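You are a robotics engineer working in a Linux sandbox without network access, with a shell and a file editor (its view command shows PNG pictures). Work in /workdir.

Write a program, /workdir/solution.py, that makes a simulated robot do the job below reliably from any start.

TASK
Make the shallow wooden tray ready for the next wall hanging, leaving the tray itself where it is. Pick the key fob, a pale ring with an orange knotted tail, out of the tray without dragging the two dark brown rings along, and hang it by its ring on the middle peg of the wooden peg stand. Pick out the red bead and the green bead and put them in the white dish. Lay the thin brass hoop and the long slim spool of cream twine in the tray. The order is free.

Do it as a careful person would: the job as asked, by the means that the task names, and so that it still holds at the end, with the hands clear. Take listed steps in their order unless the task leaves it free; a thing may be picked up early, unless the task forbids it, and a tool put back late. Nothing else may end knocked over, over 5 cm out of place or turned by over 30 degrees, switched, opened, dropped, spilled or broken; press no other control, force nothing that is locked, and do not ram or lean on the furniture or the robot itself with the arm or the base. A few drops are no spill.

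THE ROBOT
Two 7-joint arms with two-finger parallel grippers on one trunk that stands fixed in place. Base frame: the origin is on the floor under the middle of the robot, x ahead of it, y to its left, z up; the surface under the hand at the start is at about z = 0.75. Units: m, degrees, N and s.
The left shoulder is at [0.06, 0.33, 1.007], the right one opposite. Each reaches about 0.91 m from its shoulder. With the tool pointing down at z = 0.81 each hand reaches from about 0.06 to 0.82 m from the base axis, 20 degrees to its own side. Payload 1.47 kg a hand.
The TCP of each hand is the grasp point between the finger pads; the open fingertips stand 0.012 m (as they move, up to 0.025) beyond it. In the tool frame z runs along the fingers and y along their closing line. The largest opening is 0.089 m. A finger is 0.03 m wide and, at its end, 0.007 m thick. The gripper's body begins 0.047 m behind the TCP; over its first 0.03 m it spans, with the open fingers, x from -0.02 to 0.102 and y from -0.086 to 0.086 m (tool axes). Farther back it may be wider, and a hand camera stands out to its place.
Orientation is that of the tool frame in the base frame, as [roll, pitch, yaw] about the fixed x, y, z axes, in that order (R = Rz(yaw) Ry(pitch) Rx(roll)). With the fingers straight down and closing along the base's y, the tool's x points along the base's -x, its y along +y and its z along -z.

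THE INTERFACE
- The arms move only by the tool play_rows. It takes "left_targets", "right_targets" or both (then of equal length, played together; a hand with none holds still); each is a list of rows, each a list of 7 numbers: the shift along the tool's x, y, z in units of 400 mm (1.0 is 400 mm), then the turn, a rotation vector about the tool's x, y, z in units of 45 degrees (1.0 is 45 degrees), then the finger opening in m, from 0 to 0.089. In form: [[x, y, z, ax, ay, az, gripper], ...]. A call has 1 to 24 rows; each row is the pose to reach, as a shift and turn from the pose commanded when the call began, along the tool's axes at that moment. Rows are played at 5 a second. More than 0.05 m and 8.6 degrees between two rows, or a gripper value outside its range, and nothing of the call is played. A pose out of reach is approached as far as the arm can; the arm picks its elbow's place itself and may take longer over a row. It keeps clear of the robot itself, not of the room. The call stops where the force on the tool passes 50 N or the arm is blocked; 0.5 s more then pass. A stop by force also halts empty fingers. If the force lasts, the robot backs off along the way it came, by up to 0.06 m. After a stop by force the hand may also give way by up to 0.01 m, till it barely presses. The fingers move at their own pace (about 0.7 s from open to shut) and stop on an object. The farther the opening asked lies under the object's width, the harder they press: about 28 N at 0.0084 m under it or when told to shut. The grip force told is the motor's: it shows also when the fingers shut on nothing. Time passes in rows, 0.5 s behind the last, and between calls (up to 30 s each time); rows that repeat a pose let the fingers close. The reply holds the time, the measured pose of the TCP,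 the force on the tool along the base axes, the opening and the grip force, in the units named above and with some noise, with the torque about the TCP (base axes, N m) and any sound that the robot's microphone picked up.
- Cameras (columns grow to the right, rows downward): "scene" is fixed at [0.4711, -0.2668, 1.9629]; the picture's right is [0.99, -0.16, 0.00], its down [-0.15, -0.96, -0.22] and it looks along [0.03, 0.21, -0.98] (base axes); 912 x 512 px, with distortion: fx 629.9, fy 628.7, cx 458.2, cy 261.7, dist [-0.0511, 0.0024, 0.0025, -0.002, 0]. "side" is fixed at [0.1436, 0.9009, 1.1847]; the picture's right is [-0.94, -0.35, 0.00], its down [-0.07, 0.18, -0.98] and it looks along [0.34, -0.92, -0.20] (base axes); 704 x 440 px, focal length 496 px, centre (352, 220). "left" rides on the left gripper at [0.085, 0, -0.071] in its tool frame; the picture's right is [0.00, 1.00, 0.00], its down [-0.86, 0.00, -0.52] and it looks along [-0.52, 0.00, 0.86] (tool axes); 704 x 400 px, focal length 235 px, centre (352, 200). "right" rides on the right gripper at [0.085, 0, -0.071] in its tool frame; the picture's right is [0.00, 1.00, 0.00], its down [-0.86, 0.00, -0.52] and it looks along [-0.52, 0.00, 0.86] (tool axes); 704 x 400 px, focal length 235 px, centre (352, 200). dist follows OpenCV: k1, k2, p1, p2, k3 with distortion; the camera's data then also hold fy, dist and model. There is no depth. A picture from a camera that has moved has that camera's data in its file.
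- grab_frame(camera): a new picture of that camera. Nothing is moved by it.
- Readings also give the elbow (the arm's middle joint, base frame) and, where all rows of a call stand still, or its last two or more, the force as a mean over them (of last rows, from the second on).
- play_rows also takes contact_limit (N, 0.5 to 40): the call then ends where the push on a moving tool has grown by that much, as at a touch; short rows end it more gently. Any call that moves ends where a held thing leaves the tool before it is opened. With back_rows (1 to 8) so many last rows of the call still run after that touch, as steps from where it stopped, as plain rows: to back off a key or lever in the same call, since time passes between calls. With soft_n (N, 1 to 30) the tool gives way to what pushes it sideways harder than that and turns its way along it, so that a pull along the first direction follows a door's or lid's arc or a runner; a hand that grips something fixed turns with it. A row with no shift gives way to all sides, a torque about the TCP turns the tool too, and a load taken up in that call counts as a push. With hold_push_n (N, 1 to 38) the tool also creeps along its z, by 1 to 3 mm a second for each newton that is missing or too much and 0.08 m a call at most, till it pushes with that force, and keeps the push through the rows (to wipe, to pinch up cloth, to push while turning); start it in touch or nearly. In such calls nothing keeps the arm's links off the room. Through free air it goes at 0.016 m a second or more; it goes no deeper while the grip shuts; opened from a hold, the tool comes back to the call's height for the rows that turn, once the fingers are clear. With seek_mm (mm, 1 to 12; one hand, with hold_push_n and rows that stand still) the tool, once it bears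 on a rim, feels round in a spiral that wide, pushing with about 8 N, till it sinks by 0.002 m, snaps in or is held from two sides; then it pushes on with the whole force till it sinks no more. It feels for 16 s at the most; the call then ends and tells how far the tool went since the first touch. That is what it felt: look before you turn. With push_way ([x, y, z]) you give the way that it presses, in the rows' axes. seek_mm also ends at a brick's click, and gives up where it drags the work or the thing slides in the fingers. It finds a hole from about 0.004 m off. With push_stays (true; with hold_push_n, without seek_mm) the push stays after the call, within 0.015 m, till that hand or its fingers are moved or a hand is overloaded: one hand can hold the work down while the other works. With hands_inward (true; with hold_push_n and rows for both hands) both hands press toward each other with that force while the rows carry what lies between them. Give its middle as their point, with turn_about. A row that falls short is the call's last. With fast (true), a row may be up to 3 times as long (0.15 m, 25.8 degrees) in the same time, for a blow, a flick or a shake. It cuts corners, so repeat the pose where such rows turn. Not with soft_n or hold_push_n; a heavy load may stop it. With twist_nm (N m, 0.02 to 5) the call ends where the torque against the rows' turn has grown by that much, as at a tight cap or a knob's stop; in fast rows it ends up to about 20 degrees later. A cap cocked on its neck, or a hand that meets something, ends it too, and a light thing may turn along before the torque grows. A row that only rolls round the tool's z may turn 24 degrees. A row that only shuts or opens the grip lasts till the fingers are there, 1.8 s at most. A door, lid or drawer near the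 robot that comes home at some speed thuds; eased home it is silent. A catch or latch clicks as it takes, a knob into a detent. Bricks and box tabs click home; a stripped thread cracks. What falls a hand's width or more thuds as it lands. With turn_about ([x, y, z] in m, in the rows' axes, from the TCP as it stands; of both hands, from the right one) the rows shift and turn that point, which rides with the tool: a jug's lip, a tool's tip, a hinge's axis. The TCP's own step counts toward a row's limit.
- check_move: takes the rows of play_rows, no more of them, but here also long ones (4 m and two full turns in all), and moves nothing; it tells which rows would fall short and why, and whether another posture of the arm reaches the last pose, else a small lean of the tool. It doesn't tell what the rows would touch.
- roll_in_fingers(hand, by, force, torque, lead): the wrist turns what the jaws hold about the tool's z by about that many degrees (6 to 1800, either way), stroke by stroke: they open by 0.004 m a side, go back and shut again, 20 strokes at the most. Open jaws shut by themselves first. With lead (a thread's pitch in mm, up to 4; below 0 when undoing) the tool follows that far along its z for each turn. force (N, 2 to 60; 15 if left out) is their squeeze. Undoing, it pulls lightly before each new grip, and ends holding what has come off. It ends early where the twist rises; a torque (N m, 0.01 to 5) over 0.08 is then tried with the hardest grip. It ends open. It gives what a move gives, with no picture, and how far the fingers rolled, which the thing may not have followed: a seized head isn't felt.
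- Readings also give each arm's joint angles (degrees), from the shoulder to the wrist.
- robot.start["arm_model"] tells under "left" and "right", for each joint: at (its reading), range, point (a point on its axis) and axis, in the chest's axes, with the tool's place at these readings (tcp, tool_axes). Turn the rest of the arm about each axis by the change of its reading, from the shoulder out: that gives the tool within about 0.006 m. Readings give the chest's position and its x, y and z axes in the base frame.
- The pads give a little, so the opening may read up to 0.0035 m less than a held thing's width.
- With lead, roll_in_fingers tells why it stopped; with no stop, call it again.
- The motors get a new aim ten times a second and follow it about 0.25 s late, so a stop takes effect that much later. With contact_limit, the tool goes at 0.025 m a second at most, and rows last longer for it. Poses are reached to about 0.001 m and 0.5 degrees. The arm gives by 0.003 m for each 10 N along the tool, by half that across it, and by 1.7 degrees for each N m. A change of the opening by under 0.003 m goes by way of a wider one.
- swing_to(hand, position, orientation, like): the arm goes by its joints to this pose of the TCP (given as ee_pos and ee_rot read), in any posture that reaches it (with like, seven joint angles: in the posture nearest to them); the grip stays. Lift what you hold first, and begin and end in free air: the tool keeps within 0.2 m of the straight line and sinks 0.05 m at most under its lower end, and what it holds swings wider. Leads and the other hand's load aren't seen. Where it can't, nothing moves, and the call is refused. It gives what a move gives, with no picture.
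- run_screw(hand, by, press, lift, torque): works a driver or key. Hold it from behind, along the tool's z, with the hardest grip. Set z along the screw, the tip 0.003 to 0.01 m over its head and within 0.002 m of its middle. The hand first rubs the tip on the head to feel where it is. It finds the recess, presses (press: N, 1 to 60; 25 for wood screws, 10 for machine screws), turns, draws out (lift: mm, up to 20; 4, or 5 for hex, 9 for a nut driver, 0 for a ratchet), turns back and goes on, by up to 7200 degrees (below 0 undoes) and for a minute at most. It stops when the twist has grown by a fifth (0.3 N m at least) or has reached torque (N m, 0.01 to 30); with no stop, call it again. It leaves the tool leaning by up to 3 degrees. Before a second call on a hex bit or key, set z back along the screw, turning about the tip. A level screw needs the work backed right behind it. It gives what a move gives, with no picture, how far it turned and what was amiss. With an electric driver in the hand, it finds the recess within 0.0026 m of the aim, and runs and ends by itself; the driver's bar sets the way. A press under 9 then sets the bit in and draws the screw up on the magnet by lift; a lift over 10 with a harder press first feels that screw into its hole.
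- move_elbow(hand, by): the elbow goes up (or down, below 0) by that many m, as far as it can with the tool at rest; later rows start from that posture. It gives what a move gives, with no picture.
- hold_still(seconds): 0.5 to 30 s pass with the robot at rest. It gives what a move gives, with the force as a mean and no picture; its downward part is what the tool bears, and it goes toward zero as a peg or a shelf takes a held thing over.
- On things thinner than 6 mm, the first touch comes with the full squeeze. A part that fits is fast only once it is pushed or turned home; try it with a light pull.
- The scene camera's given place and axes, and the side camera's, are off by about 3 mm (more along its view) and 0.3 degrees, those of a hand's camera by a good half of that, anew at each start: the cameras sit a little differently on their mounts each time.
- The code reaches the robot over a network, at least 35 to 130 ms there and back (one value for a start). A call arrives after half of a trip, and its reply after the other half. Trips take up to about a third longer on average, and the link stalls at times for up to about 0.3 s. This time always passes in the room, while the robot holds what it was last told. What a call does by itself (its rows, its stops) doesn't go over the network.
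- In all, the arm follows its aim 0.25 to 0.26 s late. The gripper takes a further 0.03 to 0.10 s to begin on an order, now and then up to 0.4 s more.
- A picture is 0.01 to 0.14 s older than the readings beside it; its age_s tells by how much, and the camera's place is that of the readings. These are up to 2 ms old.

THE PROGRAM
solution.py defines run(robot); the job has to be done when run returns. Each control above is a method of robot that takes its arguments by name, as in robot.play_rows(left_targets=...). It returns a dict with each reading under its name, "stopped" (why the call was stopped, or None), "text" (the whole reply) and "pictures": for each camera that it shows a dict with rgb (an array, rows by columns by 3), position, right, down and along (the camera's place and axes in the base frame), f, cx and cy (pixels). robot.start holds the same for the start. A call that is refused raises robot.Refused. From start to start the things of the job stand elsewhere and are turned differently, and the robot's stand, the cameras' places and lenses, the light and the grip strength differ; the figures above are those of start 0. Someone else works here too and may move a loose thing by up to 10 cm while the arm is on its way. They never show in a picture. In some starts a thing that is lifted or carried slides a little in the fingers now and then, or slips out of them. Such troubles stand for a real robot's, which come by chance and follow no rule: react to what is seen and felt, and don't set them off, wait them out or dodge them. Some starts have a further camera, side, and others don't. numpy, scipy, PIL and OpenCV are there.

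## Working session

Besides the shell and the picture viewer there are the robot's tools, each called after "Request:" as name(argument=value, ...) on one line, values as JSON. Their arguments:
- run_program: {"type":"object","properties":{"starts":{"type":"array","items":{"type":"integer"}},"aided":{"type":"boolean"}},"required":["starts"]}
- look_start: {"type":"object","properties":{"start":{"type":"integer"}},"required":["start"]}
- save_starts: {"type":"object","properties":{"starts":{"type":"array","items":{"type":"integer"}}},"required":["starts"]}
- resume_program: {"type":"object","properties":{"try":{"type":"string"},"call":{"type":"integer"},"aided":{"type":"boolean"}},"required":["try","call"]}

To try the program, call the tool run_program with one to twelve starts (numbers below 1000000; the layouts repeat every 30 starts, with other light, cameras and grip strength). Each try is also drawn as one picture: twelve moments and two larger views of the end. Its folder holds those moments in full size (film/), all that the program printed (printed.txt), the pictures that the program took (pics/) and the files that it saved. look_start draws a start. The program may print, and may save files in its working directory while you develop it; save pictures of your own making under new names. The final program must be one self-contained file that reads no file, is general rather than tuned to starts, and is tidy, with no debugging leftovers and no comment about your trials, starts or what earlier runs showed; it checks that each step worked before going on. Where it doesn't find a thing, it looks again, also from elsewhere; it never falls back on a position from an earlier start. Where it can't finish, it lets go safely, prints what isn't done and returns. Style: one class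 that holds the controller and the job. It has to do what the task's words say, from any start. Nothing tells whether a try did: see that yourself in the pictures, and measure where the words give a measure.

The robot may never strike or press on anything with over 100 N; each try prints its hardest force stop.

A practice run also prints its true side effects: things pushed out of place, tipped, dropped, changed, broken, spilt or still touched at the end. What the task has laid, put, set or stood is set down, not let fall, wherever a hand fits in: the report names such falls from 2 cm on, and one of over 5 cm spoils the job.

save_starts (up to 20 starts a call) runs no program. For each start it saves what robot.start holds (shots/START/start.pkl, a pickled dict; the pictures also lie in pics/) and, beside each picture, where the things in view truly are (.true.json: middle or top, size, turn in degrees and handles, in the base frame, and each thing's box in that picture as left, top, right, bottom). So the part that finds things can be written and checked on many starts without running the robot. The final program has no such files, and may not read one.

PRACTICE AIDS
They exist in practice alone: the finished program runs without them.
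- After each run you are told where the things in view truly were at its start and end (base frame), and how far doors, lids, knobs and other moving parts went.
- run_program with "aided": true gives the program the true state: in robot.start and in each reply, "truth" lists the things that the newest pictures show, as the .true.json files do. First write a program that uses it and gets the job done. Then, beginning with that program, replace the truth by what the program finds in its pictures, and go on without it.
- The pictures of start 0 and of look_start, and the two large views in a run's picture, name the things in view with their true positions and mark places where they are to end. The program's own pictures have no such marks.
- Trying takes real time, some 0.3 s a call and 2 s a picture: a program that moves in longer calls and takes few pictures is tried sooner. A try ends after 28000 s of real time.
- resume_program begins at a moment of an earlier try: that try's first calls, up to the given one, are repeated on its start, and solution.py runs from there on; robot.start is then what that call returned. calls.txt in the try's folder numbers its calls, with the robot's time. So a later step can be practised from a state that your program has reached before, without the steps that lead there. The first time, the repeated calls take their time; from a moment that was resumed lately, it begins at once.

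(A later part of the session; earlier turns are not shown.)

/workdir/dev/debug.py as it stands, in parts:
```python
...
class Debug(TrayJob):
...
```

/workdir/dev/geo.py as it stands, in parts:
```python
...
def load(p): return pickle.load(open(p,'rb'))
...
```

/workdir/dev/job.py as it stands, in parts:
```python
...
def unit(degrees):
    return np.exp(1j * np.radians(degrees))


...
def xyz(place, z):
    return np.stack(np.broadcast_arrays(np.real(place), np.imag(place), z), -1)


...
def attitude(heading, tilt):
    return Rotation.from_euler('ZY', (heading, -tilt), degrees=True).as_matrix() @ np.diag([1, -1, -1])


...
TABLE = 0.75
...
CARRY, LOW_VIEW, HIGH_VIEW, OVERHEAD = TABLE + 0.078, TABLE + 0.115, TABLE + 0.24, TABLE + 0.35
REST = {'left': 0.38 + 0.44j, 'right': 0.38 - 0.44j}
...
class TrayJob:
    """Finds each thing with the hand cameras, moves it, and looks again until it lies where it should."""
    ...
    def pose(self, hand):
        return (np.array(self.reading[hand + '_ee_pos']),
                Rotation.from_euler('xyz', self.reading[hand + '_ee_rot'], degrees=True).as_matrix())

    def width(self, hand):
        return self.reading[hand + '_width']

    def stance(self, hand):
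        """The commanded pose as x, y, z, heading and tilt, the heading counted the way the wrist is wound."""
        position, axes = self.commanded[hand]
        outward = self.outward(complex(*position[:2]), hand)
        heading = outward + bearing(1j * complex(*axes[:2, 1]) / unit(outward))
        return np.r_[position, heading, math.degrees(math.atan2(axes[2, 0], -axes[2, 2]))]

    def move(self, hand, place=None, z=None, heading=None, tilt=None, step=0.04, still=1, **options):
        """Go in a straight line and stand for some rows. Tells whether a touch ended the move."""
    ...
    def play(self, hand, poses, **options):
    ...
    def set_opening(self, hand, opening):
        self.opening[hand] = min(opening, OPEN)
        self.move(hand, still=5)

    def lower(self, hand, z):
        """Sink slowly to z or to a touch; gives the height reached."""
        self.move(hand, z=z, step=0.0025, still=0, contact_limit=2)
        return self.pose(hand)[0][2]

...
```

```bash
cd /workdir; cat > dev/exp4.py <<'EOF'


def run(robot):
    J = Debug(robot)
    h = J.hand = 'right'
    J.play = lambda *a, **k: TrayJob.play(J, *a, **k)
    def show(say=False):
        p = J.robot.grab_frame(camera='right')
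        t = [t for t in p['truth'] if t['name'] == 'brass hoop'][0]
        if say: print(t['centre'], t.get('tilt'), J.pose(h)[0], J.width(h), end=' ')
        return complex(*t['centre'][:2])
    J.move(h, REST[h], OVERHEAD, 0, 15)
    J.move(h, 0.4 - 0.3j, 0.9, 0, 0)
    for k, (mode, shut, tilt) in enumerate(TRIALS):
        heading = (k * 7) % 20 - 10
        c = show()
        s, co = math.sin(math.radians(tilt)), math.cos(math.radians(tilt))
        ahead = 0.025 * s - 0.015 * co * np.sign(tilt)
        g = c - (0.059j + ahead) * unit(heading)
        zc = TABLE + 0.025 * co + 0.015 * abs(s)
        J.opening[h] = 0.02
        J.move(h, g, 0.82, heading, tilt)
        J.move(h, g, zc + 0.01, step=0.012)
        t0 = None
        try:
            z0 = J.lower(h, zc - 0.008)
            J.move(h, z=z0 - 0.001, still=2)
            J.opening[h] = shut
            J.move(h, still=5)
            print(mode, 'shut', shut, 'tilt', tilt, 'w', J.width(h), J.reading['right_grip_force'], end=' ')
            t0 = J.reading['t']
            J.move(h, z=zc + 0.015, step=0.006)
            if mode == 'rest':
                for n in range(4): J.move(h, still=22)
                show(True)
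                print('rested', round(J.reading['t'] - t0, 1), end=' ')
            here = complex(*J.stance(h)[:2])
            amp, way = {'slow': (0.01, 1j), 'x': (0.07, 1), 'tiny': (0.002, 1j)}.get(mode, (0.07, 1j))
            J.move(h, 0.47 - 0.37j) if abs(here - (0.47 - 0.37j)) > 0.08 else 0
            here = complex(*J.stance(h)[:2])
            for n in range(5):
                J.play(h, [(xyz(here + amp * way * math.sin(k * math.pi / 11), zc + 0.015), attitude(heading, tilt)) for k in range(1, 23)])
            show(True)
            J.lower(h, zc - 0.008)
            J.set_opening(h, 0.015)
            print('   HELD', round(J.reading['t'] - t0, 1))
        except RuntimeError as e:
            print('   SLIP after', t0 and round(J.reading['t'] - t0, 1), str(e)[:60])
        J.set_opening(h, 0.015)
        J.move(h, z=0.82, step=0.012)
TRIALS = [('y', 0, 40), ('rest', 0, 40), ('slow', 0, 40), ('x', 0, 40), ('tiny', 0, 40), ('y', 0.0015, 40), ('y', 0.003, 40), ('y', 0, -30)]
EOF
cat dev/job.py dev/debug.py dev/exp4.py > solution.py
```

```text
(no output)
```

Request:
run_program(starts=[1,2], aided=true)

```text
start 1: the program ran to its end; ended at 229 s after 104 calls; force stops 0; side effects: none; picture: runs/015_start1/film.png
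truly, at the start (base frame, m): knotted key fob middle [0.328, -0.038, 0.761], turned 4.0 degrees; middle peg top [0.725, -0.13, 1.138], turned -90.0 degrees; wooden bead middle [0.401, -0.003, 0.767], turned -86.0 degrees; bead dish middle [0.56, -0.03, 0.767], turned 90.0 degrees; wooden bead middle [0.405, -0.068, 0.767], turned -86.0 degrees; brass hoop middle [0.418, -0.328, 0.752], turned -94.0 degrees; ring tray top [0.36, 0.004, 0.755], turned -86.0 degrees; twine spool middle [0.714, 0.32, 0.77], turned -124.0 degrees; ring tray middle [0.36, 0.004, 0.763], turned -86.0 degrees; small wooden ring middle [0.315, 0.081, 0.761], turned -86.0 degrees; large wooden ring middle [0.39, 0.081, 0.761], turned -86.0 degrees
truly, at the end (base frame, m): knotted key fob middle [0.328, -0.038, 0.761], turned 4.0 degrees; middle peg top [0.725, -0.13, 1.138], turned -90.0 degrees; wooden bead middle [0.401, -0.003, 0.767], turned -86.0 degrees; bead dish middle [0.56, -0.03, 0.767], turned 90.0 degrees; wooden bead middle [0.405, -0.068, 0.767], turned -86.0 degrees; brass hoop middle [0.467, -0.303, 0.752], turned -77.0 degrees; ring tray top [0.36, 0.004, 0.755], turned -86.0 degrees; twine spool middle [0.714, 0.32, 0.77], turned -124.0 degrees; ring tray middle [0.36, 0.004, 0.763], turned -86.0 degrees; small wooden ring middle [0.315, 0.081, 0.761], turned -86.0 degrees; large wooden ring middle [0.39, 0.081, 0.761], turned -86.0 degrees; wooden bead middle [0.584, -0.062, 0.766], turned 90.0 degrees; wooden bead middle [0.56, -0.03, 0.766], turned 90.0 degrees; wooden bead middle [0.522, -0.018, 0.766], turned 90.0 degrees; peg stand middle [0.75, -0.13, 0.952], turned -90.0 degrees; wooden bead middle [0.56, 0.01, 0.766], turned 90.0 degrees
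y shut 0 tilt 40 w 0.0042 25.4    SLIP after 15.9 stopped in row 20 (right hand): the held thing left the tool
rest shut 0 tilt 40 w 0.004 25.4 [0.404, -0.401, 0.759] 7 [ 0.4028 -0.4577  0.793 ] 0.004 rested 21.5    SLIP after 36.6 stopped in row 14 (right hand): the held thing left the tool
slow shut 0 tilt 40 w 0.0039 25.3    SLIP after 16.8 stopped in row 22 (right hand): the held thing left the tool
x shut 0 tilt 40 w 0.0041 25.5    SLIP after 12.6 stopped in row 3 (right hand): the held thing left the tool;
tiny shut 0 tilt 40 w 0.0041 25.2    SLIP after 15.6 stopped in row 18 (right hand): the held thing left the tool
y shut 0.0015 tilt 40 w 0.0042 25.6    SLIP after 13.3 stopped in row 7 (right hand): the held thing left the tool;
y shut 0.003 tilt 40 w 0.0043 13.7    SLIP after 8.3 stopped in row 7 (right hand): the held thing left the tool;
y shut 0 tilt -30 w 0.004 25.8    SLIP after 11.0 stopped in row 13 (right hand): the held thing left the tool

start 2: the program crashed; ended at 12 s after 5 calls; force stops 0; side effects: none; picture: runs/015_start2/film.png
truly, at the start (base frame, m): knotted key fob middle [0.323, 0.063, 0.761], turned 0.0 degrees; middle peg top [0.725, -0.13, 1.138], turned -90.0 degrees; wooden bead middle [0.398, 0.093, 0.767], turned -90.0 degrees; bead dish middle [0.56, -0.03, 0.767], turned 90.0 degrees; wooden bead middle [0.398, 0.028, 0.767], turned -90.0 degrees; brass hoop middle [0.329, -0.338, 0.752], turned -113.0 degrees; ring tray top [0.358, 0.103, 0.755], turned -90.0 degrees; twine spool middle [0.714, 0.32, 0.77], turned -124.0 degrees; ring tray middle [0.358, 0.103, 0.763], turned -90.0 degrees; small wooden ring middle [0.318, 0.183, 0.761], turned -90.0 degrees; large wooden ring middle [0.393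, 0.178, 0.761], turned -90.0 degrees
truly, at the end (base frame, m): knotted key fob middle [0.323, 0.063, 0.761], turned 0.0 degrees; middle peg top [0.725, -0.13, 1.138], turned -90.0 degrees; wooden bead middle [0.398, 0.093, 0.767], turned -90.0 degrees; bead dish middle [0.56, -0.03, 0.767], turned 90.0 degrees; wooden bead middle [0.398, 0.028, 0.767], turned -90.0 degrees; brass hoop middle [0.329, -0.338, 0.752], turned -113.0 degrees; ring tray top [0.358, 0.103, 0.755], turned -90.0 degrees; twine spool middle [0.714, 0.32, 0.77], turned -124.0 degrees; ring tray middle [0.358, 0.103, 0.763], turned -90.0 degrees; small wooden ring middle [0.318, 0.183, 0.761], turned -90.0 degrees; large wooden ring middle [0.393, 0.178, 0.761], turned -90.0 degrees; wooden bead middle [0.584, -0.062, 0.766], turned 90.0 degrees; wooden bead middle [0.522, -0.018, 0.766], turned 90.0 degrees; wooden bead middle [0.56, -0.03, 0.766], turned 90.0 degrees; wooden bead middle [0.56, 0.01, 0.766], turned 90.0 degrees
Traceback (most recent call last):
  File "solution.py", line 978, in run
    J.move(h, g, 0.82, heading, tilt)
    ~~~~~~^^^^^^^^^^^^^^^^^^^^^^^^^^^
  File "solution.py", line 449, in move
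    raise RuntimeError('the arm does not reach that far')
RuntimeError: the arm does not reach that far
```

```bash
cd /workdir; cat > dev/exp4.py <<'EOF'


def run(robot):
    J = Debug(robot)
    h = J.hand = 'right'
    J.play = lambda *a, **k: TrayJob.play(J, *a, **k)
    def show(say=False):
        p = J.robot.grab_frame(camera='right')
        t = [t for t in p['truth'] if t['name'] == 'brass hoop'][0]
        return complex(*t['centre'][:2]), t['yaw']
    def lean():
        R = J.pose(h)[1]
        return np.round(np.degrees(R[2, :2]), 2).tolist()
    J.move(h, REST[h], OVERHEAD, 0, 15)
    J.move(h, 0.4 - 0.3j, 0.9, 0, 0)
    for k in range(14):
        heading = (k * 23) % 60 - 30
        level = k % 2
        c, yaw = show()
        g = c - 0.059j * unit(heading)
        zc = TABLE + 0.025
        J.opening[h] = 0.02
        J.move(h, g, 0.81, heading, 0)
        J.move(h, g, zc + 0.005, step=0.012)
        t0 = None
        try:
            z0 = J.lower(h, zc - 0.008)
            J.move(h, z=z0 - 0.0015, tilt=0, still=2)
            l0 = lean()
            if level:
                for _ in range(2):
                    p, R = J.pose(h)
                    want = attitude(heading, 0)
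                    d = Rotation.from_matrix(R.T @ want).as_rotvec(degrees=True) / 45
                    J.reading = robot.play_rows(right_targets=[[0, 0, 0, d[0], d[1], 0, 0.02]] * 2)
            l1, F, M = lean(), J.reading['right_force'], J.pose(h)[1].T @ J.reading['right_moment']
            J.reading = robot.play_rows(right_targets=[[0, 0, 0, 0, 0, 0, 0]] * 5)
            J.opening[h] = 0
            print('ph', round((yaw - heading) % 45), 'level', level, l0, l1, lean(), 'F', F[2], J.reading['right_force'][2], 'M', np.round(M[:2], 2), 'w', J.width(h), end=' ')
            if J.reading['stopped']: raise RuntimeError(J.reading['stopped'])
            t0 = J.reading['t']
            J.move(h, z=zc + 0.015, step=0.008)
            here = complex(*J.stance(h)[:2])
            for n in range(2):
                J.play(h, [(xyz(here + 0.02j * math.sin(k * math.pi / 11), zc + 0.015), attitude(heading, 0)) for k in range(1, 23)])
            J.move(h, z=zc + 0.002)
            J.set_opening(h, 0.02)
            print('   HELD', round(J.reading['t'] - t0, 1))
        except RuntimeError as e:
            print('   SLIP after', t0 and round(J.reading['t'] - t0, 1), str(e)[30:70])
            J.commanded[h] = J.pose(h)
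            J.set_opening(h, 0.02)
        J.move(h, z=0.81, step=0.02)
EOF
cat dev/job.py dev/debug.py dev/exp4.py > solution.py
```

```text
(no output)
```

Request:
run_program(starts=[1,2,4], aided=true)

```text
start 1: the program ran to its end; ended at 313 s after 175 calls; force stops 0; side effects: none; picture: runs/016_start1/film.png
truly, at the start (base frame, m): knotted key fob middle [0.328, -0.038, 0.761], turned 4.0 degrees; middle peg top [0.725, -0.13, 1.138], turned -90.0 degrees; wooden bead middle [0.401, -0.003, 0.767], turned -86.0 degrees; bead dish middle [0.56, -0.03, 0.767], turned 90.0 degrees; wooden bead middle [0.405, -0.068, 0.767], turned -86.0 degrees; brass hoop middle [0.418, -0.328, 0.752], turned -94.0 degrees; ring tray top [0.36, 0.004, 0.755], turned -86.0 degrees; twine spool middle [0.714, 0.32, 0.77], turned -124.0 degrees; ring tray middle [0.36, 0.004, 0.763], turned -86.0 degrees; small wooden ring middle [0.315, 0.081, 0.761], turned -86.0 degrees; large wooden ring middle [0.39, 0.081, 0.761], turned -86.0 degrees
truly, at the end (base frame, m): knotted key fob middle [0.328, -0.038, 0.761], turned 4.0 degrees; middle peg top [0.725, -0.13, 1.138], turned -90.0 degrees; wooden bead middle [0.401, -0.003, 0.767], turned -86.0 degrees; bead dish middle [0.56, -0.03, 0.767], turned 90.0 degrees; wooden bead middle [0.405, -0.068, 0.767], turned -86.0 degrees; brass hoop middle [0.415, -0.373, 0.752], turned -94.0 degrees; ring tray top [0.36, 0.004, 0.755], turned -86.0 degrees; twine spool middle [0.714, 0.32, 0.77], turned -124.0 degrees; ring tray middle [0.36, 0.004, 0.763], turned -86.0 degrees; small wooden ring middle [0.315, 0.081, 0.761], turned -86.0 degrees; large wooden ring middle [0.39, 0.081,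 0.761], turned -86.0 degrees; wooden bead middle [0.584, -0.062, 0.766], turned 90.0 degrees; wooden bead middle [0.56, -0.03, 0.766], turned 90.0 degrees; wooden bead middle [0.522, -0.018, 0.766], turned 90.0 degrees; peg stand middle [0.75, -0.13, 0.952], turned -90.0 degrees; wooden bead middle [0.56, 0.01, 0.766], turned 90.0 degrees
ph 26 level 0 [0.0, -0.0] [0.0, -0.0] [0.0, -0.0] F 6.5 5.3 M [-0.02 -0.04] w 0.0077    HELD 14.1
ph 1 level 1 [0.0, 0.1] [0.0, 0.1] [0.0, -0.0] F 4.9 3.0 M [0.03 0.06] w 0.0081    HELD 14.0
ph 23 level 0 [-0.1, -0.2] [-0.1, -0.2] [0.0, -0.0] F 4.8 4.6 M [-0.02  0.  ] w 0.007    HELD 13.9
ph 15 level 1 [0.1, 0.0] [-0.1, 0.1] [-0.1, 0.1] F 3.8 4.2 M [0.06 0.04] w 0.0042    SLIP after 1.4  the held thing left the tool; the comma
ph 37 level 0 [0.2, -0.1] [0.2, -0.1] [0.2, -0.1] F 3.3 2.4 M [-0.07 -0.06] w 0.0068    HELD 13.8
ph 13 level 1 [0.1, -0.3] [0.1, 0.1] [0.0, -0.0] F 2.0 3.1 M [0.01 0.02] w 0.0081    HELD 14.1
ph 5 level 0 [-0.2, -0.1] [-0.2, -0.1] [-0.0, 0.0] F 2.8 2.3 M [-0.03  0.02] w 0.0076    HELD 13.9
ph 26 level 1 [0.2, 0.0] [-0.4, -0.2] [-0.1, -0.1] F 5.2 3.9 M [-0.04  0.04] w 0.0054    SLIP after 1.2  the held thing left the tool; the comma
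ph 22 level 0 [0.0, 0.0] [0.0, 0.0] [0.0, 0.0] F 1.7 4.1 M [-0. -0.] w 0.0068    HELD 14.1
ph 44 level 1 [-0.1, 0.0] [0.0, 0.0] [0.0, 0.0] F 1.5 3.6 M [-0.02 -0.02] w 0.008    HELD 14.1
ph 21 level 0 [-0.0, -0.0] [-0.0, -0.0] [-0.0, -0.0] F 2.0 2.5 M [0.02 0.02] w 0.0076    HELD 14.1
ph 13 level 1 [0.1, -0.0] [0.0, -0.0] [0.0, 0.1] F 5.7 2.2 M [-0.02 -0.1 ] w 0.0    SLIP after None  the held thing left the tool; the comma
ph 35 level 0 [0.0, 0.0] [0.0, 0.0] [0.0, 0.0] F 5.8 4.2 M [-0.03 -0.11] w 0.0067    HELD 14.1
ph 12 level 1 [0.0, -0.0] [0.0, -0.0] [0.0, -0.0] F 3.6 2.2 M [ 0.05 -0.05] w 0.008    HELD 14.1

start 2: the program ran to its end; ended at 271 s after 166 calls; force stops 0; side effects: none; picture: runs/016_start2/film.png
truly, at the start (base frame, m): knotted key fob middle [0.323, 0.063, 0.761], turned 0.0 degrees; middle peg top [0.725, -0.13, 1.138], turned -90.0 degrees; wooden bead middle [0.398, 0.093, 0.767], turned -90.0 degrees; bead dish middle [0.56, -0.03, 0.767], turned 90.0 degrees; wooden bead middle [0.398, 0.028, 0.767], turned -90.0 degrees; brass hoop middle [0.329, -0.338, 0.752], turned -113.0 degrees; ring tray top [0.358, 0.103, 0.755], turned -90.0 degrees; twine spool middle [0.714, 0.32, 0.77], turned -124.0 degrees; ring tray middle [0.358, 0.103, 0.763], turned -90.0 degrees; small wooden ring middle [0.318, 0.183, 0.761], turned -90.0 degrees; large wooden ring middle [0.393, 0.178, 0.761], turned -90.0 degrees
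truly, at the end (base frame, m): knotted key fob middle [0.323, 0.063, 0.761], turned 0.0 degrees; middle peg top [0.725, -0.13, 1.138], turned -90.0 degrees; wooden bead middle [0.398, 0.093, 0.767], turned -90.0 degrees; bead dish middle [0.56, -0.03, 0.767], turned 90.0 degrees; wooden bead middle [0.398, 0.028, 0.767], turned -90.0 degrees; brass hoop middle [0.334, -0.347, 0.752], turned -125.0 degrees; ring tray top [0.358, 0.103, 0.755], turned -90.0 degrees; twine spool middle [0.714, 0.32, 0.77], turned -124.0 degrees; ring tray middle [0.358, 0.103, 0.763], turned -90.0 degrees; small wooden ring middle [0.318, 0.183, 0.761], turned -90.0 degrees; large wooden ring middle [0.393, 0.178, 0.761], turned -90.0 degrees; wooden bead middle [0.584, -0.062, 0.766], turned 90.0 degrees; wooden bead middle [0.522, -0.018, 0.766], turned 90.0 degrees; wooden bead middle [0.56, -0.03, 0.766], turned 90.0 degrees
ph 7 level 0 [-0.0, -0.4] [-0.0, -0.4] [0.1, -0.3] F 5.7 6.0 M [-0.08 -0.07] w 0.0073    SLIP after 1.1  the held thing left the tool; the comma
ph 30 level 1 [-0.1, -0.1] [0.1, 0.3] [0.0, 0.3] F 2.9 4.2 M [ 0.02 -0.04] w 0.0042    SLIP after 2.7  the held thing left the tool; the comma
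ph 8 level 0 [0.1, 0.0] [0.1, 0.0] [0.0, 0.0] F 5.9 2.4 M [-0.02 -0.14] w 0.0067    HELD 14.0
ph 44 level 1 [0.0, -0.0] [0.0, -0.0] [0.0, 0.1] F 4.8 5.5 M [ 0.02 -0.02] w 0.0081    HELD 14.0
ph 21 level 0 [0.3, 0.0] [0.3, 0.0] [-0.1, -0.0] F 3.6 2.6 M [0.04 0.01] w 0.0071    HELD 14.0
ph 43 level 1 [0.0, 0.3] [-0.1, -0.1] [0.0, 0.0] F 4.3 2.6 M [-0.01  0.02] w 0.0049    SLIP after 1.1  the held thing left the tool; the comma
ph 37 level 0 [-0.1, -0.0] [-0.1, -0.0] [0.0, 0.4] F 2.3 2.2 M [-0.04  0.03] w 0.007    SLIP after 1.2  the held thing left the tool; the comma
ph 9 level 1 [-0.1, -0.0] [0.2, -0.0] [0.1, 0.1] F 6.1 5.2 M [ 0.03 -0.13] w 0.0073    SLIP after 6.2 : the held thing left the tool; the comm
ph 38 level 0 [0.4, -0.1] [0.4, -0.1] [0.3, -0.0] F 5.6 3.4 M [ 0.   -0.06] w 0.0072    SLIP after 6.4 : the held thing left the tool; the comm
ph 13 level 1 [0.1, -0.1] [0.2, -0.1] [-0.1, 0.0] F 3.8 4.9 M [-0.  0.] w 0.0079    HELD 14.0
ph 34 level 0 [0.0, 0.0] [0.0, 0.0] [0.0, 0.0] F 3.6 4.1 M [ 0.03 -0.02] w 0.008    HELD 14.0
ph 25 level 1 [0.0, -0.1] [0.0, -0.0] [0.0, -0.0] F 3.3 1.2 M [ 0.02 -0.02] w 0.0065    SLIP after 7.9  the held thing left the tool; the comma
ph 7 level 0 [0.0, -0.0] [0.0, -0.0] [0.0, -0.0] F 2.1 3.1 M [ 0.01 -0.01] w 0.007    HELD 14.0
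ph 26 level 1 [-0.0, 0.0] [-0.0, 0.0] [0.0, 0.0] F 2.7 3.8 M [0.07 0.  ] w 0.0077    SLIP after 1.2  the held thing left the tool; the comma

start 4: the program ran to its end; ended at 339 s after 181 calls; force stops 0; side effects: none; picture: runs/016_start4/film.png
truly, at the start (base frame, m): knotted key fob middle [0.355, 0.11, 0.761], turned 180.0 degrees; middle peg top [0.675, -0.13, 1.138], turned -90.0 degrees; wooden bead middle [0.28, 0.08, 0.767], turned 90.0 degrees; bead dish middle [0.51, -0.03, 0.767], turned 90.0 degrees; wooden bead middle [0.28, 0.145, 0.767], turned 90.0 degrees; brass hoop middle [0.389, -0.274, 0.752], turned 122.0 degrees; ring tray top [0.32, 0.07, 0.755], turned 90.0 degrees; twine spool middle [0.664, 0.32, 0.77], turned -124.0 degrees; ring tray middle [0.32, 0.07, 0.763], turned 90.0 degrees; small wooden ring middle [0.36, -0.01, 0.761], turned 90.0 degrees; large wooden ring middle [0.285, -0.005, 0.761], turned 90.0 degrees
truly, at the end (base frame, m): knotted key fob middle [0.355, 0.11, 0.761], turned 180.0 degrees; middle peg top [0.675, -0.13, 1.138], turned -90.0 degrees; wooden bead middle [0.28, 0.08, 0.767], turned 90.0 degrees; bead dish middle [0.51, -0.03, 0.767], turned 90.0 degrees; wooden bead middle [0.28, 0.145, 0.767], turned 90.0 degrees; brass hoop middle [0.389, -0.304, 0.752], turned 127.0 degrees; ring tray top [0.32, 0.07, 0.755], turned 90.0 degrees; twine spool middle [0.664, 0.32, 0.77], turned -124.0 degrees; ring tray middle [0.32, 0.07, 0.763], turned 90.0 degrees; small wooden ring middle [0.36, -0.01, 0.761], turned 90.0 degrees; large wooden ring middle [0.285, -0.005, 0.761], turned 90.0 degrees; wooden bead middle [0.534, -0.062, 0.766], turned 90.0 degrees; wooden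 bead middle [0.51, -0.03, 0.766], turned 90.0 degrees; wooden bead middle [0.472, -0.018, 0.766], turned 90.0 degrees; peg stand middle [0.7, -0.13, 0.952], turned -90.0 degrees; wooden bead middle [0.51, 0.01, 0.766], turned 90.0 degrees
ph 17 level 0 [0.0, -0.5] [0.0, -0.5] [0.1, -0.5] F 2.8 2.1 M [-0.02 -0.04] w 0.0081    HELD 14.3
ph 38 level 1 [0.0, 0.0] [0.0, 0.0] [0.0, 0.0] F 5.1 4.1 M [ 0.01 -0.04] w 0.0075    HELD 14.2
ph 14 level 0 [0.2, 0.0] [0.2, 0.0] [0.3, 0.0] F 2.9 2.9 M [-0.04 -0.06] w 0.0042    SLIP after 4.3 : the held thing left the tool; the comm
ph 6 level 1 [0.1, -0.0] [-0.3, 0.0] [-0.2, -0.1] F 5.0 3.5 M [-0.04  0.  ] w 0.0064    HELD 14.2
ph 27 level 0 [0.1, 0.1] [0.1, 0.1] [0.1, -0.0] F 2.2 2.8 M [ 0.   -0.03] w 0.0077    HELD 14.2
ph 3 level 1 [0.0, 0.2] [0.0, -0.1] [0.0, 0.1] F 4.9 3.6 M [-0.06 -0.04] w 0.0079    HELD 14.2
ph 39 level 0 [0.3, -0.0] [0.3, -0.0] [0.2, -0.0] F 2.5 3.1 M [ 0.01 -0.04] w 0.0064    HELD 14.4
ph 17 level 1 [-0.1, -0.2] [0.0, -0.1] [0.0, 0.0] F 5.7 4.7 M [-0.04 -0.01] w 0.0044    SLIP after 12.3  the held thing left the tool; the comma
ph 8 level 0 [0.0, 0.1] [0.0, 0.1] [-0.1, 0.1] F 1.7 3.7 M [0.08 0.06] w 0.0068    HELD 14.2
ph 29 level 1 [-0.2, 0.0] [-0.1, 0.0] [0.0, -0.0] F 6.6 6.3 M [0.03 0.05] w 0.0079    HELD 14.6
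ph 5 level 0 [0.1, -0.0] [0.1, -0.0] [0.0, -0.0] F 2.9 2.8 M [-0.   -0.05] w 0.0077    HELD 14.6
ph 41 level 1 [0.0, 0.0] [0.0, 0.0] [0.0, 0.0] F 3.0 1.1 M [-0.01 -0.05] w 0.0059    SLIP after 4.6 : the held thing left the tool; the comm
ph 31 level 0 [0.0, 0.1] [0.0, 0.1] [0.0, -0.0] F 1.9 3.0 M [0.06 0.02] w 0.0081    HELD 14.2
ph 8 level 1 [0.0, -0.3] [0.0, -0.0] [-0.0, 0.1] F 2.8 2.8 M [0.02 0.01] w 0.0069    HELD 14.2
```

```bash
cd /workdir/dev; grep -n "spool" -A0 ../runs/006_start0/printed.txt | head -40; ls ../runs/006_start0/ | head -80; ls ../runs/003*/ ../runs/004*/ | head -80
```

```text
132:== spool
133:    find spool in left half 0.6: e=(-281.0,244.0) a=0/-124 s=0.36 | e=(13.0,40.0) a=0/-124 s=0.35 0.0s
134:    find spool in right half 0.6: e=(-23.0,97.0) a=0/-124 s=0.35 | e=(-284.0,268.0) a=0/-124 s=0.35 0.0s
--
138:    find spool in 19 half 0.12: e=(-270.8,272.6) a=96/-124 s=0.66 | e=(-243.0,197.5) a=101/-124 s=0.44 0.6s
--
141:    find spool in 20 half 0.02: e=(-270.1,281.2) a=98/-124 s=0.57 0.3s
--
145:spool: stopped in row 2 (left hand): the force on the tool passed its limit at 61 N (the readings are from after the stop); the commanded pose is now the measured one.
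--
150:    find spool in 21 half 0.12: e=(-304.5,260.5) a=91/-124 s=0.66 | e=(-229.0,320.1) a=90/-124 s=0.38 0.5s
--
153:    find spool in 22 half 0.12: e=(-306.2,256.6) a=90/-124 s=0.66 0.5s
--
156:    find spool in 23 half 0.02: e=(-306.1,264.3) a=92/-124 s=0.58 0.3s
--
160:spool: stopped in row 2 (left hand): the force on the tool passed its limit at 50 N (the readings are from after the stop); the commanded pose is now the measured one.
--
165:    find spool in 24 half 0.12: e=(-390.4,277.0) a=40/-124 s=0.39 | e=(-431.2,257.9) a=49/-124 s=0.44 0.5s
--
168:    find spool in 25 half 0.12: e=(-513.4,250.6) a=54/-124 s=0.50 | e=(-459.4,270.7) a=66/-124 s=0.38 0.6s
--
170:spool: the arm does not reach that far.
--
175:    find spool in 26 half 0.12: e=(-394.3,269.2) a=40/-124 s=0.40 1.0s
--
178:    find spool in 27 half 0.12: e=(-479.7,267.3) a=50/-124 s=0.43 | e=(-507.4,257.0) a=56/-124 s=0.49 0.5s
--
180:spool: the arm does not reach that far.
--
185:    find spool in 28 half 0.12: e=(-386.4,280.1) a=40/-124 s=0.42 | e=(-446.5,248.7) a=42/-124 s=0.50 0.5s
--
188:    find spool in 29 half 0.12: e=(-519.4,248.3) a=51/-124 s=0.58 | e=(-456.0,277.5) a=66/-124 s=0.38 0.5s
--
190:spool: the arm does not reach that far.
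--
195:    find spool in 30 half 0.12: e=(-392.8,270.1) a=39/-124 s=0.43 | e=(-442.8,246.9) a=42/-124 s=0.53 0.5s
--
198:    find spool in 31 half 0.12: e=(-475.9,266.9) a=48/-124 s=0.40 | e=(-429.4,319.6) a=56/-124 s=0.34 0.5s
--
calls.txt
film
film.png
finds.pkl
pics
printed.txt
solution.py
v001.pkl
v002.pkl
v003.pkl
v004.pkl
v005.pkl
v006.pkl
v007.pkl
v008.pkl
v009.pkl
v010.pkl
v011.pkl
v012.pkl
v013.pkl
v014.pkl
v015.pkl
v016.pkl
v017.pkl
v018.pkl
v019.pkl
v020.pkl
v021.pkl
v022.pkl
v023.pkl
v024.pkl
v025.pkl
v026.pkl
v027.pkl
v028.pkl
v029.pkl
v030.pkl
v031.pkl
v032.pkl
v033.pkl
v034.pkl
v035.pkl
v036.pkl
v037.pkl
v038.pkl
v039.pkl
../runs/003_start0/:
calls.txt
film
film.png
pics
printed.txt
solution.py
v01_left_high.pkl
v01_left_high.png
v02_right_high.pkl
v02_right_high.png
v03_left_spool.pkl
v03_left_spool.png
v04_left_spool.pkl
v04_left_spool.png
v05_left_spool.pkl
v05_left_spool.png
v06_left_spool.pkl
v06_left_spool.png
v07_right_tray.pkl
v07_right_tray.png
v08_right_fob.pkl
v08_right_fob.png
v09_right_dish.pkl
v09_right_dish.png
v10_right_hoop.pkl
v10_right_hoop.png
v11_right_peg.pkl
v11_right_peg.png
v12_right_peg.pkl
v12_right_peg.png
v13_right_peg.pkl
v13_right_peg.png
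v14_right_peg.pkl
v14_right_peg.png
v15_side_peg.pkl
v15_side_peg.png

../runs/004_start0/:
calls.txt
film
film.png
pics
printed.txt
solution.py
v01_right_bead.pkl
v01_right_bead.png
v02_right_beadheld.pkl
v02_right_beadheld.png
v03_right_beadheld.pkl
v03_right_beadheld.png
v04_right_beadput.pkl
v04_right_beadput.png
v05_right_bead.pkl
v05_right_bead.png
v06_right_beadheld.pkl
v06_right_beadheld.png
v07_right_beadheld.pkl
v07_right_beadheld.png
v08_right_beadput.pkl
v08_right_beadput.png
v09_right_fob.pkl
v09_right_fob.png
v10_right_fobgrip.pkl
v10_right_fobgrip.png
v11_right_fobheld.pkl
v11_right_fobheld.png
v12_scene_knotted key fob.pkl
v12_scene_knotted key fob.png
v13_right_fobheld.pkl
v13_right_fobheld.png
v14_scene_knotted key fob.pkl
v14_scene_knotted key fob.png
v15_right_fobfront.pkl
v15_right_fobfront.png
v16_right_fobon.pkl
v16_right_fobon.png
v17_right_fobdown.pkl
v17_right_fobdown.png
v18_scene_knotted key fob.pkl
```

View /workdir/start0/pics/000_scene.png

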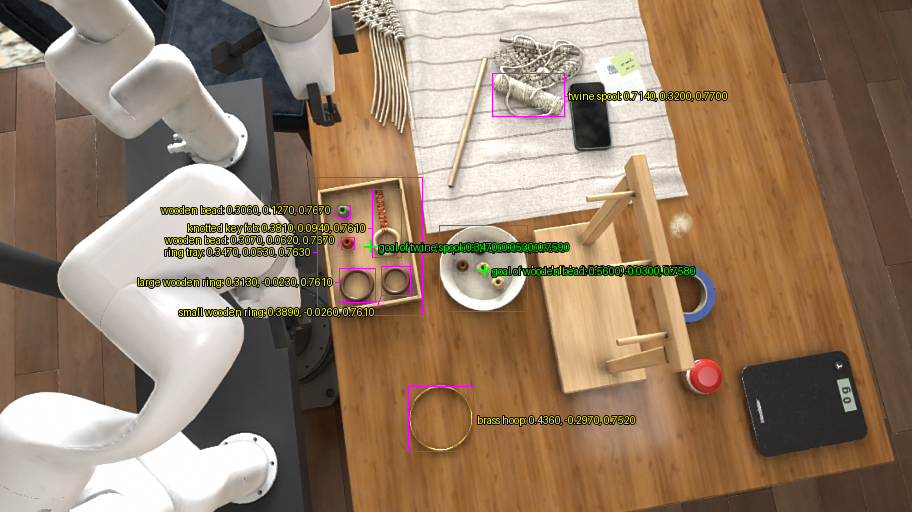

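```bash
cd /workdir/dev; python3 - <<'EOF'
import pickle, cv2, glob, numpy as np
ims=[cv2.imread(f) for f in sorted(glob.glob('../runs/003_start0/v0[3-6]*.png'))]
ims+=[cv2.imdecode(pickle.load(open(f'../runs/006_start0/v{n:03d}.pkl','rb'))['png'],1) for n in (19,20)]
cv2.imwrite('m1.png', np.vstack([np.hstack(ims[i:i+2]) for i in (0,2,4)]))
EOF
```

```text
(no output)
```

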